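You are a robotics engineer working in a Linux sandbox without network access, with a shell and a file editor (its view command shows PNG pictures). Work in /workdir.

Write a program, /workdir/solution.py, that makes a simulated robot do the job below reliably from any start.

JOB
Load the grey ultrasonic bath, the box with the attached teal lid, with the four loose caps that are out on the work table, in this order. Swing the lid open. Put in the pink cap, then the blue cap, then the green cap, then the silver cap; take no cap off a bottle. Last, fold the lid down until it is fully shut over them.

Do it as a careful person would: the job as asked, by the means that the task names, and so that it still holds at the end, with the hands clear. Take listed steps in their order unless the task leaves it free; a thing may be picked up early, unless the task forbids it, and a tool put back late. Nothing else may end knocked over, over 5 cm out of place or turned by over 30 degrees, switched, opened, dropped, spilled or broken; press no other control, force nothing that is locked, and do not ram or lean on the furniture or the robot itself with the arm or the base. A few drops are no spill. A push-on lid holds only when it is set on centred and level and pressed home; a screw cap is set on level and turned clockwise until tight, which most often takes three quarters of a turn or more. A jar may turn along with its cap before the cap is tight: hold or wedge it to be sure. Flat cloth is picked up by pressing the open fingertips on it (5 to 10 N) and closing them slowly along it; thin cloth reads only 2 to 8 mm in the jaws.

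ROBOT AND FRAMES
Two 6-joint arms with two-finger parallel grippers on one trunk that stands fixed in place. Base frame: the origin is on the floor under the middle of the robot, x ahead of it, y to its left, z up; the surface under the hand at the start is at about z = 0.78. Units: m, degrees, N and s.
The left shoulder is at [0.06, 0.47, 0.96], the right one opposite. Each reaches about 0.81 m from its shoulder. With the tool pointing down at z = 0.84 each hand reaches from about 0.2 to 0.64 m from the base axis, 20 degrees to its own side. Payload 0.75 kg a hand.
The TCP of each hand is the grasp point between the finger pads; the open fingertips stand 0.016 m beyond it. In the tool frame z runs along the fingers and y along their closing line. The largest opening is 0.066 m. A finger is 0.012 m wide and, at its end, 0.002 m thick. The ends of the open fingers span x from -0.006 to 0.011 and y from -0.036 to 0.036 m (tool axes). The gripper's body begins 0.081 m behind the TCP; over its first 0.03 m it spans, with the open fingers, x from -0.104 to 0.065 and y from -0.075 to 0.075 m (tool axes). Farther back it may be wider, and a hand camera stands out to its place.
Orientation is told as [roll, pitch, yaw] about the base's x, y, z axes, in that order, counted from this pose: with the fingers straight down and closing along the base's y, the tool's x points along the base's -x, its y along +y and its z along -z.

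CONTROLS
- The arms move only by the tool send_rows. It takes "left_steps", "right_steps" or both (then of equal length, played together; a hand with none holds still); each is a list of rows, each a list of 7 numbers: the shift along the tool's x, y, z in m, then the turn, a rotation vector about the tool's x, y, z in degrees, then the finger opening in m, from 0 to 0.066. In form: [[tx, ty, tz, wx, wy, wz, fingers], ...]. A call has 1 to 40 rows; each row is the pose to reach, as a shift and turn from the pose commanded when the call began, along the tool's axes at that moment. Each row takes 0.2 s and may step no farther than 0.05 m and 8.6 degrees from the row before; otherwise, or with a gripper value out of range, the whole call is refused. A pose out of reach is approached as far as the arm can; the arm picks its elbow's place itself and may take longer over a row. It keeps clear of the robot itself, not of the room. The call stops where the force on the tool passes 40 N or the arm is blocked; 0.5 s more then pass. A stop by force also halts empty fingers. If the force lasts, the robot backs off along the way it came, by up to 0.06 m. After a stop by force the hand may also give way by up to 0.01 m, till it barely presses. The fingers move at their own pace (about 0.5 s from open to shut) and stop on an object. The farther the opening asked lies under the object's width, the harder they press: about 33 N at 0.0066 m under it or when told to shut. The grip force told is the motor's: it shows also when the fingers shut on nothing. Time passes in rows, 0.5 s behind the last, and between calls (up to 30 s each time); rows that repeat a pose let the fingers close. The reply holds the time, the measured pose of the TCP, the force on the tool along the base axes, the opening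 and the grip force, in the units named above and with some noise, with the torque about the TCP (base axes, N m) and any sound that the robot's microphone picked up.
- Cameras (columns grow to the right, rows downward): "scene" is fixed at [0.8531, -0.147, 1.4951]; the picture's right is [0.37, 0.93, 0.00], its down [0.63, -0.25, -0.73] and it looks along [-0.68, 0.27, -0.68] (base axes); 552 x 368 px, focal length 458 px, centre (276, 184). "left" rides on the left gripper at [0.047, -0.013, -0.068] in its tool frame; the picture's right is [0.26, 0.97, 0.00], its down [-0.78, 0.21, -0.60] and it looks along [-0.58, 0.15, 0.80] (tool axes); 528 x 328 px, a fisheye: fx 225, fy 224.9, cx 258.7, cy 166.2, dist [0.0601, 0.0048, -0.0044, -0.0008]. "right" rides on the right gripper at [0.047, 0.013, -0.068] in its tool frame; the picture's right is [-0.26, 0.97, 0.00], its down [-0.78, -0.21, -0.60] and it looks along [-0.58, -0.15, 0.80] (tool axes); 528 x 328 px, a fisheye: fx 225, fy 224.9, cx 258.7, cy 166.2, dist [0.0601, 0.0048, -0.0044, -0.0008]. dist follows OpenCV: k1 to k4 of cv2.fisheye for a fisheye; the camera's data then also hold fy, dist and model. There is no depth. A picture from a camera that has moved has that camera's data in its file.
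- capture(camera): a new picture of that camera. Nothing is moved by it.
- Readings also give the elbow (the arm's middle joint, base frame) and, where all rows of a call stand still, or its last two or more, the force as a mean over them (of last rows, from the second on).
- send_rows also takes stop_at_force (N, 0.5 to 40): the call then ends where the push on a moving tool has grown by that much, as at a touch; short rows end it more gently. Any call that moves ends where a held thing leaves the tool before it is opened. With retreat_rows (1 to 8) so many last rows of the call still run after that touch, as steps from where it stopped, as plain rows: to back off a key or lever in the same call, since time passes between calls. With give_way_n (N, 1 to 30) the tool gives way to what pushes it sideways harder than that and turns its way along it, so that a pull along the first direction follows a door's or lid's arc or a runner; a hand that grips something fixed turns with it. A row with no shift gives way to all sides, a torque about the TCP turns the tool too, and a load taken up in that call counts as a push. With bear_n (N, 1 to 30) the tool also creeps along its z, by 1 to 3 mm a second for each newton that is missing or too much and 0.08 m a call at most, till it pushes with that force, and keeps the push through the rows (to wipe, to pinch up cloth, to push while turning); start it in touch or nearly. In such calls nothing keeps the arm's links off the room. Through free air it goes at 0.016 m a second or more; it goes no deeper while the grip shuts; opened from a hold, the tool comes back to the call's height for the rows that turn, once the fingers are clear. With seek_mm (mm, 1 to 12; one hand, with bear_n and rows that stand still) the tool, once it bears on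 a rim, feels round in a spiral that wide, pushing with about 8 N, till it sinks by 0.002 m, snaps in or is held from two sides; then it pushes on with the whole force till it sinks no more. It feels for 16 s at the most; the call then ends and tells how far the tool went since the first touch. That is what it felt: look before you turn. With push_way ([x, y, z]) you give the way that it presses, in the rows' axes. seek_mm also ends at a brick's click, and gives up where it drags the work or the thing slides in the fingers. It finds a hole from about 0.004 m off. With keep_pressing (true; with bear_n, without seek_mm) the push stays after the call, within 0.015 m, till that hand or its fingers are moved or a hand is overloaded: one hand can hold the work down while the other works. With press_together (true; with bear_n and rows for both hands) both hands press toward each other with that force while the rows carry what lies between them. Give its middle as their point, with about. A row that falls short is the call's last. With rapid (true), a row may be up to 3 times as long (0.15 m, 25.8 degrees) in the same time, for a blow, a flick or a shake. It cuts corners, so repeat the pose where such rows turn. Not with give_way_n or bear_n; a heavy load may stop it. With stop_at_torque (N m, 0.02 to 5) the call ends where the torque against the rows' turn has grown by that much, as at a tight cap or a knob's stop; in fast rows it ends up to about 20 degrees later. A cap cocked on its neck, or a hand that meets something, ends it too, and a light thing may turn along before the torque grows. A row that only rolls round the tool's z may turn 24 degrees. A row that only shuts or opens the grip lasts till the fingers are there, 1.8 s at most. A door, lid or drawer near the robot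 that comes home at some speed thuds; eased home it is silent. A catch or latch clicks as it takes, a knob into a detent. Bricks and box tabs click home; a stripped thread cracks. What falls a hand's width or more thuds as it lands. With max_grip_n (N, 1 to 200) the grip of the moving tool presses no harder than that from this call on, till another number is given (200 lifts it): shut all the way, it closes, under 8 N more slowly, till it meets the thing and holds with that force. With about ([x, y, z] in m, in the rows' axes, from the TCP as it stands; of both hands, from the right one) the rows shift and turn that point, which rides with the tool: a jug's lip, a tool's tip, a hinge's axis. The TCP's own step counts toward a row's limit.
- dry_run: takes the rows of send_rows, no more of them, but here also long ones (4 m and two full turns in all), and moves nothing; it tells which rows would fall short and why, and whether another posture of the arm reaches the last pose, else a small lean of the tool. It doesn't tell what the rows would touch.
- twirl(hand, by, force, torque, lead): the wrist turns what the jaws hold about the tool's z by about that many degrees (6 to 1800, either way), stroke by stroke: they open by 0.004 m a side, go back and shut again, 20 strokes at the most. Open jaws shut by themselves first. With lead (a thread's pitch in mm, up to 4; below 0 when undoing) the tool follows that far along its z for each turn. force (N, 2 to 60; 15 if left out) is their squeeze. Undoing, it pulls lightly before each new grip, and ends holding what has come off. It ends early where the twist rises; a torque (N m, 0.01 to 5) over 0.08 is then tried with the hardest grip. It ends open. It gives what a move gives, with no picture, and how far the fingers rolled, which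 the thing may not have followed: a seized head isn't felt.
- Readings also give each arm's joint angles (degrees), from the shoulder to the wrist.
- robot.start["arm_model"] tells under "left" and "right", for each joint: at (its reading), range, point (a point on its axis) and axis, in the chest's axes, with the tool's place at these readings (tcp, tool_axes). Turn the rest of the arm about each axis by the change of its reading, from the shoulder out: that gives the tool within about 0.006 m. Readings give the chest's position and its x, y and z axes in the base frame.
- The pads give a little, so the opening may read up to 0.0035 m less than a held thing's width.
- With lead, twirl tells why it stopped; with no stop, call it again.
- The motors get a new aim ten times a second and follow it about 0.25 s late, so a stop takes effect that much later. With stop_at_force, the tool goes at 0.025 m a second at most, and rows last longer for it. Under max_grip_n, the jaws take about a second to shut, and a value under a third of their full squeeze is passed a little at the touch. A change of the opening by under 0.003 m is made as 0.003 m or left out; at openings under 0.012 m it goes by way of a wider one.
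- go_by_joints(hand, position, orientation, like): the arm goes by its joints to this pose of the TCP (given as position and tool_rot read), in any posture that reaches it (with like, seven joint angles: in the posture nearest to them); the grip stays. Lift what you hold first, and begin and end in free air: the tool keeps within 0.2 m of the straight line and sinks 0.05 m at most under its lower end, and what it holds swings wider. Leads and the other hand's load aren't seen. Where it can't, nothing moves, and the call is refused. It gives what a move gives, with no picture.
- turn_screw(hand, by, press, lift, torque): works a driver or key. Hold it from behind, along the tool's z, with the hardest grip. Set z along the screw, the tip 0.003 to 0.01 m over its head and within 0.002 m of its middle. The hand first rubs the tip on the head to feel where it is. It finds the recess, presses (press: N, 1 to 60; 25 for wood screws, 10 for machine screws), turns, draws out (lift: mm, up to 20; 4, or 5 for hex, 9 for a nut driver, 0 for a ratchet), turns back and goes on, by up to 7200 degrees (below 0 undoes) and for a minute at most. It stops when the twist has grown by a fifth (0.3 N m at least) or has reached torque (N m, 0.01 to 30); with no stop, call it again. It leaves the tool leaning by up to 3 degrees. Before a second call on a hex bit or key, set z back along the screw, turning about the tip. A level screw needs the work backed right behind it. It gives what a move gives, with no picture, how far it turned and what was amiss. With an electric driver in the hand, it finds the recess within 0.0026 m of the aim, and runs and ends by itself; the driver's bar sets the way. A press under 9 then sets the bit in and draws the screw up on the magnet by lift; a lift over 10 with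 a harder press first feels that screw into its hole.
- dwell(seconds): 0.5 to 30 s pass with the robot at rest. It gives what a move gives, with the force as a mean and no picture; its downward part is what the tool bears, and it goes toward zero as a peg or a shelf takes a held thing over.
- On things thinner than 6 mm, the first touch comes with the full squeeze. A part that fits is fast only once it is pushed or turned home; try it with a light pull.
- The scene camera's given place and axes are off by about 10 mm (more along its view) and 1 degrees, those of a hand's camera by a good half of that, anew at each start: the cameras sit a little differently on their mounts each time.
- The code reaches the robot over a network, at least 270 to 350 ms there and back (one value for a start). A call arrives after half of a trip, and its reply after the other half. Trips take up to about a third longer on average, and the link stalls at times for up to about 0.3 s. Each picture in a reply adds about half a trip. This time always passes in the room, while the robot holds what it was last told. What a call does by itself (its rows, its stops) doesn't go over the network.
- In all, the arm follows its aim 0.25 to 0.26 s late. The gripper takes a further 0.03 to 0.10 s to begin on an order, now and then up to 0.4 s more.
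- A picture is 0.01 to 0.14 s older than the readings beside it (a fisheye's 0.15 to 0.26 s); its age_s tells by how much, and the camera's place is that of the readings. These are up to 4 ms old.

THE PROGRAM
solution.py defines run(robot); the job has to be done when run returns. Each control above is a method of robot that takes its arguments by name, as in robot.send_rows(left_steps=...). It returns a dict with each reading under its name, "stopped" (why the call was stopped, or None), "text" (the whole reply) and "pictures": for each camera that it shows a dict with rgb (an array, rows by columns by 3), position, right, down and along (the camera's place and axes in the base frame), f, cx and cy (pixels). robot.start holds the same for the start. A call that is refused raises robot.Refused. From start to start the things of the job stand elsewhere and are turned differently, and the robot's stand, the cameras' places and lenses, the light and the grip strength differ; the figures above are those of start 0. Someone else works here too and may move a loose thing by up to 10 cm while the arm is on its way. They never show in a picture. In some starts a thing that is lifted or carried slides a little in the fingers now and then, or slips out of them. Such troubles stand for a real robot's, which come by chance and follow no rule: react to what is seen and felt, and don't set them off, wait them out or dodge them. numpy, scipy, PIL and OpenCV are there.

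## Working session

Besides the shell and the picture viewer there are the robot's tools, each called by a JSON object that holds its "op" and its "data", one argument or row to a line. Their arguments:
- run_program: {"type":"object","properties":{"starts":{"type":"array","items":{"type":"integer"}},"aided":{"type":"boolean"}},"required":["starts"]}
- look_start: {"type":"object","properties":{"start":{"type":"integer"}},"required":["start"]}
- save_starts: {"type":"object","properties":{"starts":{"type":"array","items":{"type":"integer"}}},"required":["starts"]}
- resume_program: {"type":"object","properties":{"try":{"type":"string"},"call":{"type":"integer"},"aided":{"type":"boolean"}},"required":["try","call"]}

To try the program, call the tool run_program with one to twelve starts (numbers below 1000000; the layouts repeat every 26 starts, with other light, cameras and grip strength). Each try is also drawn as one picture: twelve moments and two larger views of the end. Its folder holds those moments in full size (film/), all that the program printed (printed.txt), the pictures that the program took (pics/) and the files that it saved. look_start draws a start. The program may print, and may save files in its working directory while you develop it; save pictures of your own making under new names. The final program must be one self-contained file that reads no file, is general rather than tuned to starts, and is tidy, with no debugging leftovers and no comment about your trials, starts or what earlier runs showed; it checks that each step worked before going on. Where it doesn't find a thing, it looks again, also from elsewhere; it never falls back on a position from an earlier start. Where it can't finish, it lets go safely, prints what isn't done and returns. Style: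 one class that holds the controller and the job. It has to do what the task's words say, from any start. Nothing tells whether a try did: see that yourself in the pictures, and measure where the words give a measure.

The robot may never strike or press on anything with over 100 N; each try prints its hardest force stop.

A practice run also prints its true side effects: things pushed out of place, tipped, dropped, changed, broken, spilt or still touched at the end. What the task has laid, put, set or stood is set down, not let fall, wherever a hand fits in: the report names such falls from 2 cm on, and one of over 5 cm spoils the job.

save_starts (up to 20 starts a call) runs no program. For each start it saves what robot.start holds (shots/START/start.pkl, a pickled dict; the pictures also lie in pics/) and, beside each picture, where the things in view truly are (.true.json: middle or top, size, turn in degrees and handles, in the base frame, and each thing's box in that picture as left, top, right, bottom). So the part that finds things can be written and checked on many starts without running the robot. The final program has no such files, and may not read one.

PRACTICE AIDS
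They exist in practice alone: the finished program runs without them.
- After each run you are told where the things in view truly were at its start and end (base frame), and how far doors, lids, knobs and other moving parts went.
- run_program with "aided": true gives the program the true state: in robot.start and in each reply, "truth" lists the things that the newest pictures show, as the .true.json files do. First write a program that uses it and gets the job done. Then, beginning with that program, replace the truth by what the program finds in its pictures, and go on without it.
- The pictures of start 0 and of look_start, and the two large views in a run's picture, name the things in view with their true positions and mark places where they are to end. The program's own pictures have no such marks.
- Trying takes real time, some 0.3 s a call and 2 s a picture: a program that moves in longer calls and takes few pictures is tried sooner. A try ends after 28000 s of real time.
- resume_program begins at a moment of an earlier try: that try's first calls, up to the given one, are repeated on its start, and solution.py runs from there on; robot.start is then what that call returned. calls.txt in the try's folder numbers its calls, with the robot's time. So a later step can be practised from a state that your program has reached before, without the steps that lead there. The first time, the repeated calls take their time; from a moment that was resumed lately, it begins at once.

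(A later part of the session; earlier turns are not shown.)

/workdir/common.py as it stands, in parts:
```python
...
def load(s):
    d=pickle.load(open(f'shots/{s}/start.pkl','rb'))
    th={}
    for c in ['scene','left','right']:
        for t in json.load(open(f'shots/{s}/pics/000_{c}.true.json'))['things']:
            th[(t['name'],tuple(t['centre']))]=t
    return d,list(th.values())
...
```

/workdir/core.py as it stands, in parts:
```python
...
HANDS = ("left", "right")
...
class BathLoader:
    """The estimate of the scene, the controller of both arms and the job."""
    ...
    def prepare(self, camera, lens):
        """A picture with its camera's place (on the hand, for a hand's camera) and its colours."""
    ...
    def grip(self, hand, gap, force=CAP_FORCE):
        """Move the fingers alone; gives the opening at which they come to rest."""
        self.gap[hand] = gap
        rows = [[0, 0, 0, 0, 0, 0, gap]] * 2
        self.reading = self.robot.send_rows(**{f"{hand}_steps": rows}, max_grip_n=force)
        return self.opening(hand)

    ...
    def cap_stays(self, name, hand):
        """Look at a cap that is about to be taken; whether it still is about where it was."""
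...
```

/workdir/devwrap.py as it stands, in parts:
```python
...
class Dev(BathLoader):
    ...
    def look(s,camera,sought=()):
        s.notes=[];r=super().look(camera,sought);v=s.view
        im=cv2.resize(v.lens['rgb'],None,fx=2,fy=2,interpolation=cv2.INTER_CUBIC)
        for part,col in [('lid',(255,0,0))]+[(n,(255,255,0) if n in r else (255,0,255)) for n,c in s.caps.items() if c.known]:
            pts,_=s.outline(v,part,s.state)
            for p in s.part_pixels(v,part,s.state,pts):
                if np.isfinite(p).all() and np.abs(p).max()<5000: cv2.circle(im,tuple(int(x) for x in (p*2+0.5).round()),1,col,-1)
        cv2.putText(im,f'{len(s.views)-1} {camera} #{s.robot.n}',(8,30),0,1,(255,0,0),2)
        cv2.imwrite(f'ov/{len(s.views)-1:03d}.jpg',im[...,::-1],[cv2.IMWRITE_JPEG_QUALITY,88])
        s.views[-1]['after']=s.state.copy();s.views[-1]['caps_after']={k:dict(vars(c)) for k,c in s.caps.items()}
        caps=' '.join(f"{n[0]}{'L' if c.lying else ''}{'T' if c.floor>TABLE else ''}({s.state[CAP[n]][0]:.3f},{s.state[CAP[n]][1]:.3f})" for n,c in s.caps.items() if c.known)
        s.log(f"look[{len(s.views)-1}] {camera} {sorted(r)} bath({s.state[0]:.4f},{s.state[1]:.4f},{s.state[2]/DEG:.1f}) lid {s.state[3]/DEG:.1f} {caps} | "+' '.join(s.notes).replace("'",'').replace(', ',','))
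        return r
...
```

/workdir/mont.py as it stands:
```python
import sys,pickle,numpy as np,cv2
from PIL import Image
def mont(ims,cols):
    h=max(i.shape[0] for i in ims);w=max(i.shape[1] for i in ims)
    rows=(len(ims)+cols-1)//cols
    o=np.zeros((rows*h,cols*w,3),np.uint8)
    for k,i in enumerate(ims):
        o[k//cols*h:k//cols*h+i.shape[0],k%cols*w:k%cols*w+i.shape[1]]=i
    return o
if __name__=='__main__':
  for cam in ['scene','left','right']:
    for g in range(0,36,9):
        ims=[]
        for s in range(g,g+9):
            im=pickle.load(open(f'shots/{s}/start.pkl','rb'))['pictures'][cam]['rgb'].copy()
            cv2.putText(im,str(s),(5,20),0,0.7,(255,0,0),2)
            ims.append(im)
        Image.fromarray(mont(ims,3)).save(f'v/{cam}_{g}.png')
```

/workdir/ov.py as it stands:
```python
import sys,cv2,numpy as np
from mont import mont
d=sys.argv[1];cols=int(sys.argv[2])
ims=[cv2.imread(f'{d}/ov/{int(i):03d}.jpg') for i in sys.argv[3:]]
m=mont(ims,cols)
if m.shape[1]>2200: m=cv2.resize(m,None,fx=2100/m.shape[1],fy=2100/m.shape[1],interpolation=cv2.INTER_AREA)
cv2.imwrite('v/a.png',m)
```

```bash
cd /workdir; cat > tr.sh <<'E'
#!/bin/bash
# short trace: no plan/grip details
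grep -v "plan_put\|plan_pick\|  = \(True\|left\|right\)$\|cap_stays.*True\|grip(.*0.06\|put_cap\|deliver\|pick_cap\|= \[\[" $1/trace.txt | sed 's/ [pbgs]L\?T\?(0[^)]*)//g; s/\(pink\|blue\|green\|silver\):0.00//g; s/  */ /g' | cut -c1-${2:-200}
E
chmod +x tr.sh; ./tr.sh runs/014_start24 210
```

```text
 0 0.0 calibrate()
 3 6.5 grip(left, 0.0300) = 0.0300 [0.0s]
 7 12.0 grip(right, 0.0300) = 0.0300 [0.0s]
 11 14.4 look[4] scene ['blue', 'green', 'lid'] bath(0.5476,0.0268,-83.4) lid 0.0 | +(lid,0.94,4.1) pink:0.15 +(blue,0.92,1.2) blue:0.78 +(green,0.92,0.2) green:0.71
 13 19.9 look[5] left ['blue', 'lid'] bath(0.5411,0.0307,-83.3) lid -0.1 | +(lid,0.61,1.9) -(blue,0.38,0.1) blue:0.68 silver:0.25
 15 26.5 look[6] left ['pink'] bath(0.5403,0.0314,-83.2) lid -0.0 | -(lid,0.53,6.3) -(lid,0.62,0.5) +(pink,0.71,0.1) pink:0.87 silver:0.38
 18 39.0 look[7] left ['lid'] bath(0.4763,0.0217,-71.8) lid 11.4 | -(lid,0.22,19.4) +(lid,0.58,7.6) green:0.27 silver:0.27
 22 57.8 look[8] left ['green', 'lid', 'silver'] bath(0.5309,0.0351,-83.8) lid -1.2 | -(lid,0.07,11.3) +(lid,0.49,5.9) +(green,0.83,1.7) green:0.75 +(silver,1.0,0.1) silver:0.91
 25 68.1 look[9] left ['blue', 'silver'] bath(0.5309,0.0351,-83.8) lid -1.3 | -(lid,0.43,12.2) -(lid,0.32,2.3) +(blue,1.0,0.2) blue:0.86 +(silver,0.83,0.2) silver:0.55
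 28 78.2 look[10] left ['lid', 'pink', 'silver'] bath(0.5351,0.0347,-82.7) lid 0.7 | +(lid,0.79,6.5) +(pink,0.79,7.4) pink:0.83 +(silver,0.88,0.1) silver:0.82
 32 94.9 look[11] left [] bath(0.5351,0.0347,-82.7) lid 0.7 | -(lid,0.54,4.0) -(lid,0.6,2.8) pink:0.44 
 34 101.3 look[12] left [] bath(0.5351,0.0347,-82.7) lid 0.7 | -(lid,0.28,1.6) -(lid,0.35,7.2) blue:0.10 
 36 106.5 look[13] left ['green', 'pink'] bath(0.5380,0.0358,-82.6) lid 0.4 | -(lid,0.42,5.4) -(lid,0.42,0.1) +(pink,0.62,3.6) pink:0.88 +(green,0.54,4.9) green:0.85 
 39 116.1 look[14] right ['blue', 'lid'] bath(0.5397,0.0383,-82.6) lid 0.3 | +(lid,0.82,6.2) +(blue,1.0,2.4) blue:0.84 
 42 125.6 look[15] right ['lid'] bath(0.5427,0.0414,-82.5) lid -0.1 | +(lid,0.83,7.5) green:0.42 
 45 134.9 look[16] right ['blue', 'green', 'lid', 'pink'] bath(0.5417,0.0401,-82.8) lid -0.3 | +(lid,0.78,7.0) +(pink,0.88,4.4) pink:0.87 +(blue,0.54,0.4) blue:0.88 +(green,0.92,1.3) green:0.87 silver:0.34
 48 144.6 look[17] right ['green', 'lid', 'pink'] bath(0.5439,0.0418,-82.9) lid -0.5 | +(lid,0.78,6.8) +(pink,0.88,3.2) pink:0.82 +(green,0.79,0.5) green:0.81 
 50 150.4 look[18] right ['blue', 'green', 'pink'] bath(0.5438,0.0417,-82.9) lid -0.5 | -(lid,0.78,0.7) +(pink,0.88,1.2) pink:0.86 +(blue,0.79,0.4) blue:0.88 +(green,1.0,0.4) green:0.85 silver:0.18
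 53 164.9 look[19] right ['blue', 'lid', 'silver'] bath(0.5445,0.0421,-82.9) lid -0.6 | +(lid,0.79,3.2) +(blue,0.96,1.0) blue:0.88 green:0.49 +(silver,0.92,2.0) silver:0.60
 53 164.9 set_lid(1.6930, fn)
 53 164.9 swing_lid(1.6930)
 54 170.7 plan_leg(left, bar, 1.6930) = <left bar c=225.0 [0.972, -0.012, -0.004, -0.862, -0.751, -1.571]> [0.5s]
 54 170.7 plan_leg(right, bar, 1.6930) = <right bar c=1352.2 [0.0, 0.012, -0.925, -0.922, 1.051, 1.571]> [0.1s]
 54 170.7 plan_leg(left, bar, 0.5236) = <left bar c=2.2 [0.385, 0.0, -1.022, -1.123, -0.003, -0.174]> [0.6s]
 54 170.7 plan_leg(right, edge, 1.6930) = <right edge c=1225.1 [0.42, 0.078, -1.484, -1.431, 1.429, 1.571]> [0.1s]
 54 170.7 plan_leg(right, bar, 0.5236) = <right bar c=7.9 [0.898, -0.002, -0.814, -1.134, 0.332, 0.496]> [0.5s]
 54 170.7 plan_leg(left, edge, 1.6930) = <left edge c=2.2 [0.626, -0.078, -1.514, -1.645, -0.927, -0.99]> [0.7s]
 54 170.7 plan_leg(left, bar, 0.7854) = <left bar c=5.6 [0.1, 0.002, -0.833, -1.046, -0.398, -0.563]> [0.6s]
 54 170.7 plan_leg(right, edge, 1.6930) = <right edge c=1225.1 [0.106, 0.078, -1.481, -1.431, 1.431, 1.571]> [0.1s]
 54 170.7 plan_leg(right, bar, 0.7854) = <right bar c=123.9 [0.072, -0.002, -0.821, -1.396, 0.407, 0.663]> [0.5s]
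 54 170.7 plan_leg(left, edge, 1.6930) = <left edge c=2.1 [0.848, -0.078, -1.542, -1.645, -0.923, -0.986]> [0.8s]
 54 170.7 take_lid(<right bar c=7.9 [0.898, -0.002, -0.814, -1.134, 0.332, 0.496]>)
 56 179.4 look[20] right ['lid'] bath(0.5445,0.0421,-82.8) lid -0.6 | +(lid,0.53,0.3) 
 57 183.4 grip(right, 0.0240) = 0.0229 [0.0s]
 58 185.5 reach right -> True calls 1 miss [-0.7 -2.4 0.3]
 59 187.4 reach right -> True calls 1 miss [-0.5 1. -0.5]
 60 189.8 grip(right, 0.0000, 8) = 0.0070 [0.0s]
 60 189.8 carry_lid(<right bar c=7.9 [0.898, -0.002, -0.814, -1.134, 0.332, 0.496]>, arr(8, 6), 0.5236)
 63 195.8 look[21] scene ['blue', 'green', 'lid', 'silver'] bath(0.5429,0.0416,-83.1) lid 27.6 | +(lid,0.53,1.5) +(blue,0.92,0.2) blue:0.80 +(green,0.5,0.2) green:0.66 +(silver,0.62,0.1) silver:0.60
 63 195.8 plan_leg(left, edge, 1.6930) = <left edge c=2.3 [0.862, -0.078, -1.524, -1.66, -0.991, -0.981]> [0.7s]
 63 195.8 take_lid(<left edge c=2.3 [0.862, -0.078, -1.524, -1.66, -0.991, -0.981]>)
 65 202.3 look[22] left ['blue', 'green', 'silver'] bath(0.5428,0.0416,-83.1) lid 27.6 | -(lid,0.17,0.3) -(lid,0.46,6.6) +(blue,0.83,2.1) blue:0.84 -None -None green:0.51 +(silver,0.62,0.4) silver:0.47
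 66 206.9 grip(left, 0.0240) = 0.0229 [0.0s]
 67 208.9 reach left -> True calls 1 miss [0.1 0.5 0.5]
 68 210.7 reach left -> True calls 1 miss [0.4 0.5 1.2]
 69 213.3 grip(left, 0.0000, 8) = 0.0052 [0.0s]
 69 213.3 leave_lid(right)
 70 215.1 grip(right, 0.0200) = 0.0200 [0.0s]
 72 222.1 carry_lid(<left edge c=2.3 [0.862, -0.078, -1.524, -1.66, -0.991, -0.981]>, arr(8, 6), 1.6930)
 75 236.8 leave_lid(left)
 76 239.0 grip(left, 0.0200) = 0.0196 [0.0s]
 77 241.2 measure_lid(left)
 78 241.2 look[23] scene ['blue', 'green', 'lid', 'silver'] bath(0.5405,0.0428,-83.5) lid 94.5 | +(lid,0.85,2.0) pink:0.28 +(blue,0.92,0.1) blue:0.78 +(green,0.96,0.1) green:0.71 +(silver,0.79,0.2) silver:0.56
 80 247.2 look[24] left ['green', 'lid', 'pink'] bath(0.5414,0.0430,-83.3) lid 94.9 | +(lid,0.79,4.3) +(pink,0.88,0.5) pink:0.84 +(green,1.0,1.3) green:0.83 
 80 247.2 load_cap(pink)
 81 251.4 plan_transfer(pink, True) = [<left c=0.2 [1.336, 0.319, 0.001, 0.003]>, <left c=3.3 [-0.019, 0.02, 0.004, -3.035, 0.376, 0.076, 0.0]>] [1.9s]
 83 256.4 look[25] left ['green', 'pink'] bath(0.5412,0.0430,-83.3) lid 94.9 | -None +(pink,0.54,0.9) pink:0.88 +(green,0.62,0.5) green:0.88 
 85 261.0 reach left -> True calls 2 miss [-1.3 -0.3 -1.4]
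 86 261.0 look[26] left ['green', 'pink'] bath(0.5409,0.0431,-83.3) lid 94.9 | -None +(pink,0.58,0.7) pink:0.80 +(green,0.5,1.4) green:0.90 
 90 268.4 reach left -> True calls 4 miss [-0.9 0.6 -1. ]
 91 270.8 grip(left, 0.0000) = 0.0189 [0.0s]
 95 285.4 look[27] left ['lid'] bath(0.5413,0.0432,-83.3) lid 94.9 | +(lid,0.25,1.8) 
 97 290.0 reach left -> True calls 2 miss [ 0.2 1.1 -0.9]
 101 297.2 reach left -> True calls 4 miss [-0.3 0.8 0.6]
 102 299.2 reach left -> True calls 1 miss [ 0.4 0.2 -0.3]
 103 300.4 grip(left, 0.0280) = 0.0278 [0.0s]
 106 304.8 look[28] left ['blue', 'lid', 'pink', 'silver'] bath(0.5415,0.0434,-83.2) lid 94.9 | +(lid,0.26,1.0) +(pink,1.0,0.7) pink:0.95 +(blue,0.67,0.2) blue:0.88 +(silver,0.88,0.1) silver:0.77
 106 304.8 load_cap(blue)
 107 311.7 plan_transfer(blue, True) = [<left c=1.3 [2.44, 0.593, 0.011, 0.224]>, <left c=7.4 [0.031, 0.018, 0.009, 3.064, 0.423, 0.268, 0.312]>] [2.6s]
 110 322.6 look[29] left ['blue', 'silver'] bath(0.5419,0.0432,-83.2) lid 94.9 | -None +(blue,0.75,1.8) blue:0.87 +(silver,0.62,11.9) silver:0.53
 111 325.9 reach left -> True calls 1 miss [ 1.2 -0.9 1.5]
 112 325.9 look[30] left ['blue', 'silver'] bath(0.5419,0.0434,-83.2) lid 94.9 | -None +(blue,0.92,1.9) blue:0.82 +(silver,0.46,1.1) silver:0.43
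 113 328.5 reach left -> True calls 1 miss [-0.9 0.4 0. ]
 114 330.7 grip(left, 0.0000) = 0.0196 [0.0s]
 117 336.8 look[31] left ['lid', 'pink', 'silver'] bath(0.5418,0.0435,-83.1) lid 94.9 | +(lid,0.42,0.9) +(pink,1.0,0.1) pink:0.94 +(silver,0.75,0.3) silver:0.61
 118 340.0 reach left -> True calls 1 miss [ 1.2 0.8 -0.7]
 119 342.4 reach left -> True calls 1 miss [-0.9 0.1 0.7]
 120 344.3 reach left -> True calls 1 miss [ 0.5 0.3 -0.2]
 121 345.7 grip(left, 0.0280) = 0.0274 [0.0s]
 124 349.9 look[32] left ['blue', 'lid', 'pink', 'silver'] bath(0.5419,0.0437,-83.1) lid 94.8 | +(lid,0.4,0.4) +(pink,0.92,0.1) pink:0.93 +(blue,1.0,0.4) blue:0.94 green:0.16 +(silver,0.88,2.6) silver:0.70
 124 349.9 load_cap(green)
 125 357.1 plan_transfer(green, True) = [<left c=0.0 [1.22, 0.15, 0.0, 0.0]>, <left c=16.5 [-0.002, -0.01, 0.004, 3.045, 0.126, 0.37, 0.59]>] [2.0s]
 127 362.5 look[33] left ['green'] bath(0.5419,0.0437,-83.1) lid 94.8 | -None +(green,0.62,0.9) green:0.90 
 129 367.5 reach left -> True calls 2 miss [-0.1 -1.8 -0.7]
 130 367.5 look[34] left ['green'] bath(0.5418,0.0438,-83.1) lid 94.8 | -None +(green,0.67,1.1) green:0.87 
 131 370.1 reach left -> True calls 1 miss [0.5 0.1 0.3]
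 132 372.2 grip(left, 0.0000) = 0.0185 [0.0s]
 136 387.6 look[35] left ['blue', 'pink'] bath(0.5418,0.0438,-83.1) lid 94.8 | -(lid,0.14,0.2) +(pink,0.67,0.4) pink:0.96 +(blue,0.54,0.1) blue:0.90 silver:0.11
 137 391.1 reach left -> True calls 1 miss [-0.7 0.9 -1.2]
 140 397.0 reach left -> True calls 3 miss [-0.2 -0.5 -1.6]
 142 400.3 reach left -> True calls 2 miss [ 0.5 0.1 -0.7]
 143 402.8 grip(left, 0.0280) = 0.0281 [0.0s]
 146 407.2 look[36] left ['blue', 'green', 'pink', 'silver'] bath(0.5419,0.0439,-83.1) lid 94.8 | -(lid,0.12,0.3) +(pink,0.75,0.6) pink:0.96 +(blue,0.67,0.1) blue:0.95 +(green,1.0,0.2) green:0.87 +(silver,0.96,
 146 407.2 load_cap(silver)
 147 414.6 plan_transfer(silver, True) = [<right c=0.7 [0.172, -0.602, 0.0, 0.0]>, <right c=0.0 [0.29, 0.082, 0.001, 2.061, -0.601, -0.001, 0.467]>] [3.9s]
 149 422.1 look[37] right ['lid', 'silver'] bath(0.5426,0.0443,-83.0) lid 94.8 | +(lid,0.25,0.6) +(silver,0.96,2.8) silver:0.83
 150 425.1 reach right -> True calls 1 miss [1.8 1.1 0.7]
 151 425.1 look[38] right ['silver'] bath(0.5428,0.0444,-83.0) lid 94.7 | -(lid,0.14,0.3) +(silver,0.88,2.5) silver:0.84
 152 427.7 reach right -> True calls 1 miss [-0.4 0.1 -0.9]
 153 429.9 grip(right, 0.0000) = 0.0155 [0.0s]
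 157 440.4 look[39] right [] bath(0.5428,0.0444,-83.0) lid 94.7 | -None 
 158 443.2 reach right -> True calls 1 miss [ 0.6 -1.4 -0.9]
 159 445.2 reach right -> True calls 1 miss [-1.4 -0.3 -0.7]
 161 448.6 reach right -> True calls 2 miss [1.5 0.7 0.5]
 162 450.4 grip(right, 0.0240) = 0.0244 [0.0s]
 165 455.0 look[40] right ['silver'] bath(0.5428,0.0444,-83.0) lid 94.7 | -None +(silver,0.88,0.2) silver:0.58
 166 460.2 plan_transfer(silver, True) = [<left c=0.0 [1.049, 0.129, -0.0, 0.0]>, <left c=27.4 [-0.033, -0.001, 0.008, -3.074, 0.272, 0.004, 0.08]>] [2.1s]
 168 466.1 look[41] left ['silver'] bath(0.5429,0.0444,-83.0) lid 94.7 | -None +(silver,0.58,0.3) silver:0.78
 169 469.1 reach left -> True calls 1 miss [ 0. -0.3 1.8]
 170 469.1 look[42] left ['silver'] bath(0.5429,0.0444,-83.0) lid 94.7 | -None +(silver,0.79,2.1) silver:0.70
 171 471.7 reach left -> True calls 1 miss [-0. -0.5 -0.1]
 172 473.9 grip(left, 0.0000) = 0.0159 [0.0s]
 176 488.6 look[43] left ['blue', 'green', 'pink'] bath(0.5429,0.0445,-83.0) lid 94.7 | -(lid,0.18,0.7) +(pink,1.0,0.4) pink:0.96 +(blue,0.67,0.3) blue:0.96 +(green,1.0,0.2) green:0.90
 177 492.3 reach left -> True calls 1 miss [-0.3 1. -0.8]
 178 494.7 reach left -> True calls 1 miss [0.1 0.3 0. ]
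 179 496.7 reach left -> True calls 1 miss [-0.6 0.4 -1.2]
 180 498.0 grip(left, 0.0240) = 0.0241 [0.0s]
 183 503.0 look[44] left ['blue', 'green', 'pink', 'silver'] bath(0.5428,0.0448,-83.0) lid 94.7 | -(lid,0.19,0.6) +(pink,1.0,0.3) pink:0.94 +(blue,0.67,0.2) blue:0.95 +(green,1.0,0.2) green:0.91 +(silver,1.0,1.
 183 503.0 set_lid(0.0000, fn)
 183 503.0 swing_lid(0.0000)
 184 510.6 plan_leg(left, bar, 0.0000) = <left bar c=203.8 [0.489, -0.012, -0.687, 0.03, -1.571, -0.958]> [0.6s]
 184 510.6 plan_leg(right, bar, 0.0000) = <right bar c=1337.4 [0.219, 0.012, -0.869, -0.862, 1.571, 1.052]> [0.1s]
 184 510.6 plan_leg(left, edge, 0.5236) = <left edge c=1.8 [0.864, -0.078, -1.591, -1.548, -0.972, -0.967]> [0.7s]
 184 510.6 plan_leg(right, bar, 0.0000) = <right bar c=8.0 [0.987, -0.001, -1.143, -0.83, 0.487, 0.371]> [0.7s]
 184 510.6 plan_leg(right, edge, 0.5236) = <right edge c=1212.2 [0.256, 0.078, -1.71, -1.709, 1.45, 1.309]> [0.1s]
 184 510.6 plan_leg(left, bar, 0.0000) = <left bar c=2.0 [0.021, -0.001, -1.116, -1.053, -0.165, -0.044]> [1.0s]
 184 510.6 plan_leg(left, edge, 0.7854) = <left edge c=1.8 [0.966, -0.078, -1.593, -1.591, -0.97, -0.916]> [0.7s]
 184 510.6 plan_leg(right, bar, 0.0000) = <right bar c=123.9 [0.014, -0.002, -1.396, -0.827, 0.671, 0.425]> [0.7s]
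 184 510.6 plan_leg(right, edge, 0.7854) = <right edge c=1212.1 [0.325, 0.078, -1.431, -1.53, 1.571, 1.436]> [0.1s]
 184 510.6 plan_leg(left, bar, 0.0000) = <left bar c=5.3 [0.058, 0.002, -1.036, -0.884, -0.566, -0.382]> [1.0s]
 184 510.6 take_lid(<left edge c=1.8 [0.864, -0.078, -1.591, -1.548, -0.972, -0.967]>)
 186 520.5 look[45] left ['blue', 'green', 'lid'] bath(0.5354,0.0295,-83.3) lid 99.2 | -(lid,0.28,1.4) +(lid,0.54,0.2) pink:0.47 +(blue,0.5,1.0) blue:0.52 -(green,0.33,0.1) -(green,0.33,0.0) green:0.52 silver:0
 187 525.0 grip(left, 0.0240) = 0.0241 [0.0s]
 188 528.0 reach left -> True calls 1 miss [ 0.4 1. -0.2]
 189 530.2 reach left -> True calls 1 miss [ 0.4 -0.1 -0.5]
 190 533.0 grip(left, 0.0000, 8) = 0.0052 [0.0s]
 190 533.0 carry_lid(<left edge c=5.7 [0.864, -0.078, -1.591, -1.548, -0.972, -0.967]>, arr(8, 6), 0.5236)
 194 549.0 look[46] scene ['lid'] bath(0.5337,0.0509,-83.4) lid 27.5 | +(lid,0.81,4.9) 
 194 549.0 plan_leg(right, bar, 0.0000) = <right bar c=5.6 [0.09, -0.003, -1.089, -0.71, 0.44, 0.284]> [0.7s]
 194 549.0 take_lid(<right bar c=5.6 [0.09, -0.003, -1.089, -0.71, 0.44, 0.284]>)
 196 555.2 look[47] right ['lid'] bath(0.5329,0.0471,-83.3) lid 29.3 | +(lid,0.57,27.1) 
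 197 559.4 grip(right, 0.0240) = 0.0229 [0.0s]
 198 561.8 reach right -> True calls 1 miss [ 0. -0.5 -0.9]
 199 564.1 reach right -> True calls 1 miss [-1. 0.6 0.8]
 200 567.0 grip(right, 0.0000, 8) = 0.0048 [0.0s]
 200 567.0 leave_lid(left)
 201 568.2 grip(left, 0.0200) = 0.0200 [0.0s]
 203 575.5 carry_lid(<right bar c=6.5 [0.09, -0.003, -1.089, -0.71, 0.44, 0.284]>, arr(8, 6), 0.0000)
 204 576.9 !! STOPPED send_rows: stopped in row 3 (right hand): the force on the tool passed its limit at 40 N (the readings are from after the stop); the commanded pose is now the measured one
 204 576.9 = False
 204 576.9 leave_lid(right)
 205 578.7 grip(right, 0.0200) = 0.0200 [0.0s]
 206 581.5 ## heard: thud
 206 581.5 measure_lid(right)
 207 581.5 look[48] scene ['lid'] bath(0.5432,0.0459,-83.1) lid -5.0 | +(lid,0.61,25.4) 
 211 591.0 look[49] right ['lid'] bath(0.5433,0.0448,-82.6) lid -1.2 | +(lid,0.86,4.7) 
```

View /workdir/runs/014_start24/film.png

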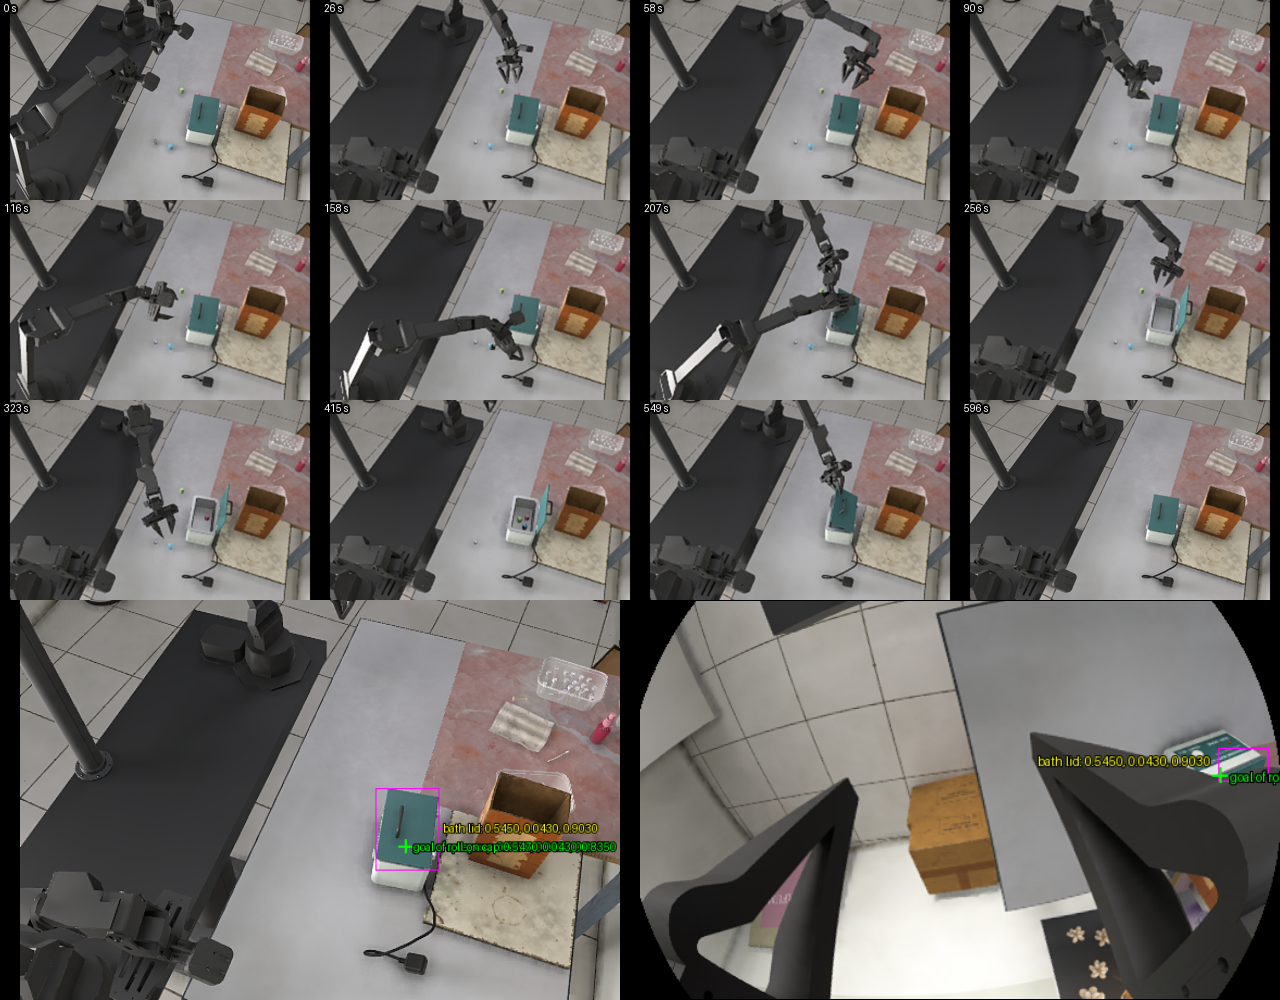

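```bash
cd /workdir && python3 ov.py runs/014_start24 3 6 7 8 9 11 12 13 18 45; for s in 2 3 12; do echo == $s; ./tr.sh runs/014_start$s 150 | grep -- "-(lid,0.[3-9]\|thud\|carry_lid\|plan_transfer\|STOP\|False\|find_cap\|lost"; done
```

```text
== 2
 47 138.1 carry_lid(<right bar c=1.9 [0.817, 0.001, 0.458, 0.327, 0.185, 0.132]>, arr(8, 6), 1.6930)
 56 164.0 plan_transfer(pink, True) = [<left c=0.2 [1.589, 0.354, 0.0, 0.0]>, <left c=2.4 [0.021, 0.02, 0.002, 1.515, 0.37, -0.061, 0.058]>] [1.9s]
 76 206.8 plan_transfer(blue, True) = [<right c=0.5 [-0.742, -0.001, -0.0, 0.005]>, <right c=0.1 [0.29, 0.003, 0.001, 0.684, -0.003, -0.005, 0.641]>] 
 102 263.2 plan_transfer(blue, True) = [<left c=0.2 [1.251, 0.353, -0.0, 0.0]>, <left c=4.9 [-0.026, 0.021, 0.004, 1.666, 0.407, -0.221, 0.049]>] [3.0
 123 309.9 plan_transfer(green, True) = [<left c=0.1 [1.932, 0.254, -0.0, 0.0]>, <left c=13.8 [0.007, -0.008, 0.008, 1.689, 0.136, -0.244, 0.048]>] [2
 145 359.5 plan_transfer(silver, True) = [<right c=0.1 [1.428, -0.167, 0.0, 0.0]>, <right c=0.0 [0.29, 0.032, 0.001, 0.729, -0.169, -0.002, 0.64]>] [3
 167 410.8 plan_transfer(silver, True) = [<left c=0.0 [0.72, 0.043, -0.0, 0.0]>, <left c=16.0 [0.049, 0.022, 0.006, -0.123, 0.012, -0.402, 0.083]>] [2
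 197 479.4 carry_lid(<right bar c=1.9 [0.725, 0.002, 0.29, 0.412, 0.143, 0.243]>, arr(8, 6), 0.0000)
 202 502.9 ## heard: thud
== 3
 46 129.9 carry_lid(<left bar c=1.7 [0.112, -0.001, 0.262, 0.121, -0.377, -0.251]>, arr(8, 6), 1.6930)
 52 148.8 look[16] scene ['blue', 'green', 'pink', 'silver'] bath(0.4483,-0.0246,-3.7) lid 97.0 | -(lid,0.42,3.3) -(lid,0.4,0.0) +(pink,1.0,0.1) pink:
 57 162.7 plan_transfer(pink, True) = [<left c=1.1 [-1.183, -0.785, -0.0, 0.0]>, <left c=0.8 [0.29, 0.021, 0.002, -1.658, -0.788, -0.033, 0.898]>] [3.
 76 209.2 plan_transfer(pink, True) = [<right c=3.4 [-1.011, -0.144, -0.023, 0.01]>, <right c=4.8 [-0.022, 0.015, 0.003, -1.648, 0.228, -0.017, 0.55]>
 95 260.3 plan_transfer(blue, True) = [<right c=0.1 [2.788, 0.271, 0.0, 0.0]>, <right c=2.3 [0.029, 0.018, 0.005, -1.669, 0.309, 0.122, 0.761]>] [2.2s
 113 309.8 plan_transfer(green, True) = [<left c=0.8 [-2.495, -0.602, 0.031, 0.0]>, <left c=1.0 [0.29, 0.022, 0.003, -1.681, -0.663, -0.016, 0.022]>] 
 131 354.1 plan_transfer(green, True) = [<right c=1.0 [-0.809, -0.169, 0.001, 0.002]>, <right c=10.5 [-0.01, -0.008, 0.008, -1.711, 0.01, 0.159, 0.002
 149 401.6 plan_transfer(silver, True) = [<right c=0.0 [-0.38, 0.058, 0.0, 0.0]>, <right c=14.9 [-0.041, -0.003, 0.01, -1.517, 0.223, -0.077, 0.822]>]
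 172 456.4 carry_lid(<left bar c=1.8 [0.368, -0.002, 0.198, 0.285, -0.247, -0.382]>, arr(8, 6), 0.0000)
 177 480.7 ## heard: thud
== 12
 46 143.7 carry_lid(<left bar c=0.9 [0.649, 0.002, 0.026, -0.012, 0.426, 0.269]>, arr(8, 6), 1.6930)
 55 168.7 plan_transfer(pink, True) = [<left c=4.1 [-1.314, -0.262, 0.008, 0.117]>, <left c=10.4 [-0.008, -0.001, 0.006, 0.621, 0.075, -0.314, 0.12]>]
 80 221.0 plan_transfer(blue, True) = [<right c=0.0 [-0.919, -0.049, -0.0, 0.005]>, <right c=0.0 [0.295, 0.001, 0.001, 1.303, -0.052, -0.0, 0.785]>] [
 98 266.2 plan_transfer(blue, True) = [<left c=0.0 [-1.004, -0.084, -0.0, 0.002]>, <left c=10.3 [0.018, -0.012, 0.004, 0.561, -0.044, -0.201, 0.0]>] [
 124 323.2 plan_transfer(green, True) = [<left c=0.0 [2.811, 0.13, -0.0, 0.0]>, <left c=12.9 [-0.05, -0.009, 0.005, 0.673, 0.088, -0.448, 0.061]>] [2.
 147 386.2 plan_transfer(silver, True) = [<left c=4.9 [-1.103, -0.643, 0.004, 0.072]>, <left c=21.2 [-0.023, -0.021, 0.006, 0.469, -0.183, -0.382, 0.5
 184 490.0 carry_lid(<left bar c=1.0 [0.594, 0.0, -0.057, 0.049, 0.26, 0.423]>, arr(8, 6), 0.0000)
```

View /workdir/v/a.png

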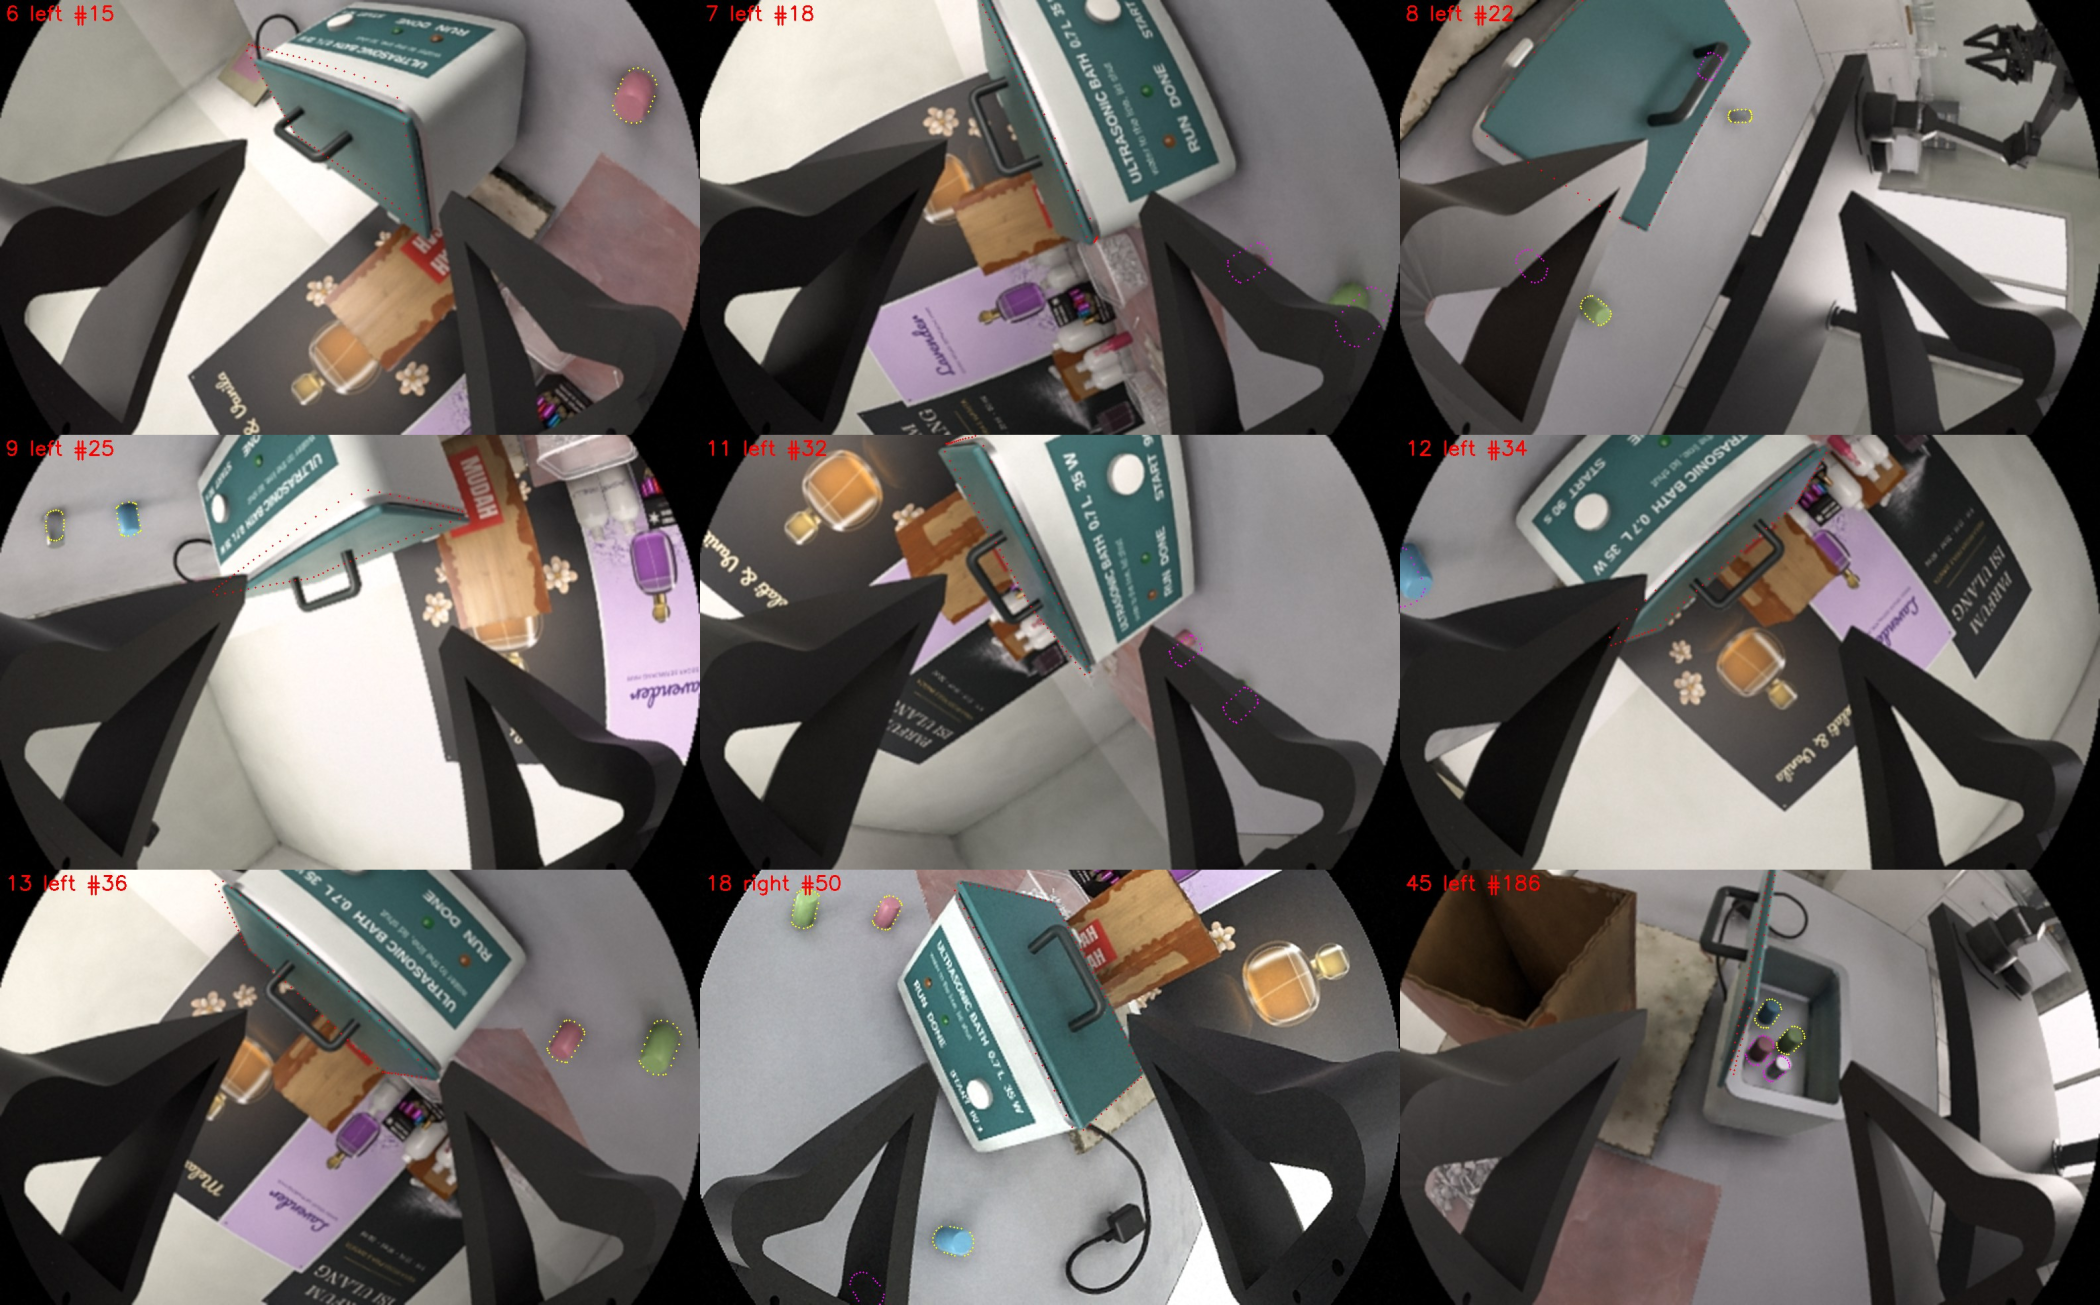

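```bash
cd /workdir && cat > replay.py <<'E'
import sys,pickle,numpy as np,cv2,core,glob
from core import *
from mont import mont
from types import SimpleNamespace as NS
np.set_printoptions(precision=3,suppress=True,linewidth=220)
_c={}
def views(run):
    if run not in _c: _c.clear();_c[run]=pickle.load(open(run+'/views.pkl','rb'))
    return _c[run]
def restore(run,i,after=False):
    V=views(run);d=V[i];L=BathLoader(NS(start=d['reading']))
    for h in HANDS:
        e=next(x for x in V if x['camera']==h);L.reading=e['reading'];L.white=dict(d['white']);L.prepare(h,e['lens'])
    L.reading=d['reading'];L.white=dict(d['white'])
    L.state=(d['after'] if after else d['state']).copy();L.covariance=d['cov'].copy()
    for k,c in d['caps_after' if after else 'caps'].items(): vars(L.caps[k]).update(c)
    L.bath_known=i>4;L.held=d.get('held')
    return L,L.prepare(d['camera'],d['lens'])
def kinds(v,part):
    im=v.lens['rgb'].copy();k=v.kinds[part]
    im[k==1]=(0.5*im[k==1]+[0,127,0]).astype(np.uint8);im[k==0]=(0.5*im[k==0]+[0,0,127]).astype(np.uint8);return im
if __name__=='__main__':
    ims=[]
    for i in map(int,sys.argv[3:]):
        L,v=restore(sys.argv[1],i);im=kinds(v,sys.argv[2]);cv2.putText(im,str(i),(5,20),0,.7,(255,0,0),2);ims.append(im);print(i,L.white[v.camera])
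    cv2.imwrite('v/a.png',mont(ims,3)[...,::-1])
E
python3 replay.py runs/014_start24 lid 6 9 13 18 22 48
```

```text
6 [-0.024  0.007  5.106]
9 [-0.024  0.007  5.106]
13 [-0.024  0.007  5.106]
18 [0.013 0.009 4.922]
22 [-0.024  0.007  5.106]
48 [-0.006  0.008  5.151]
```

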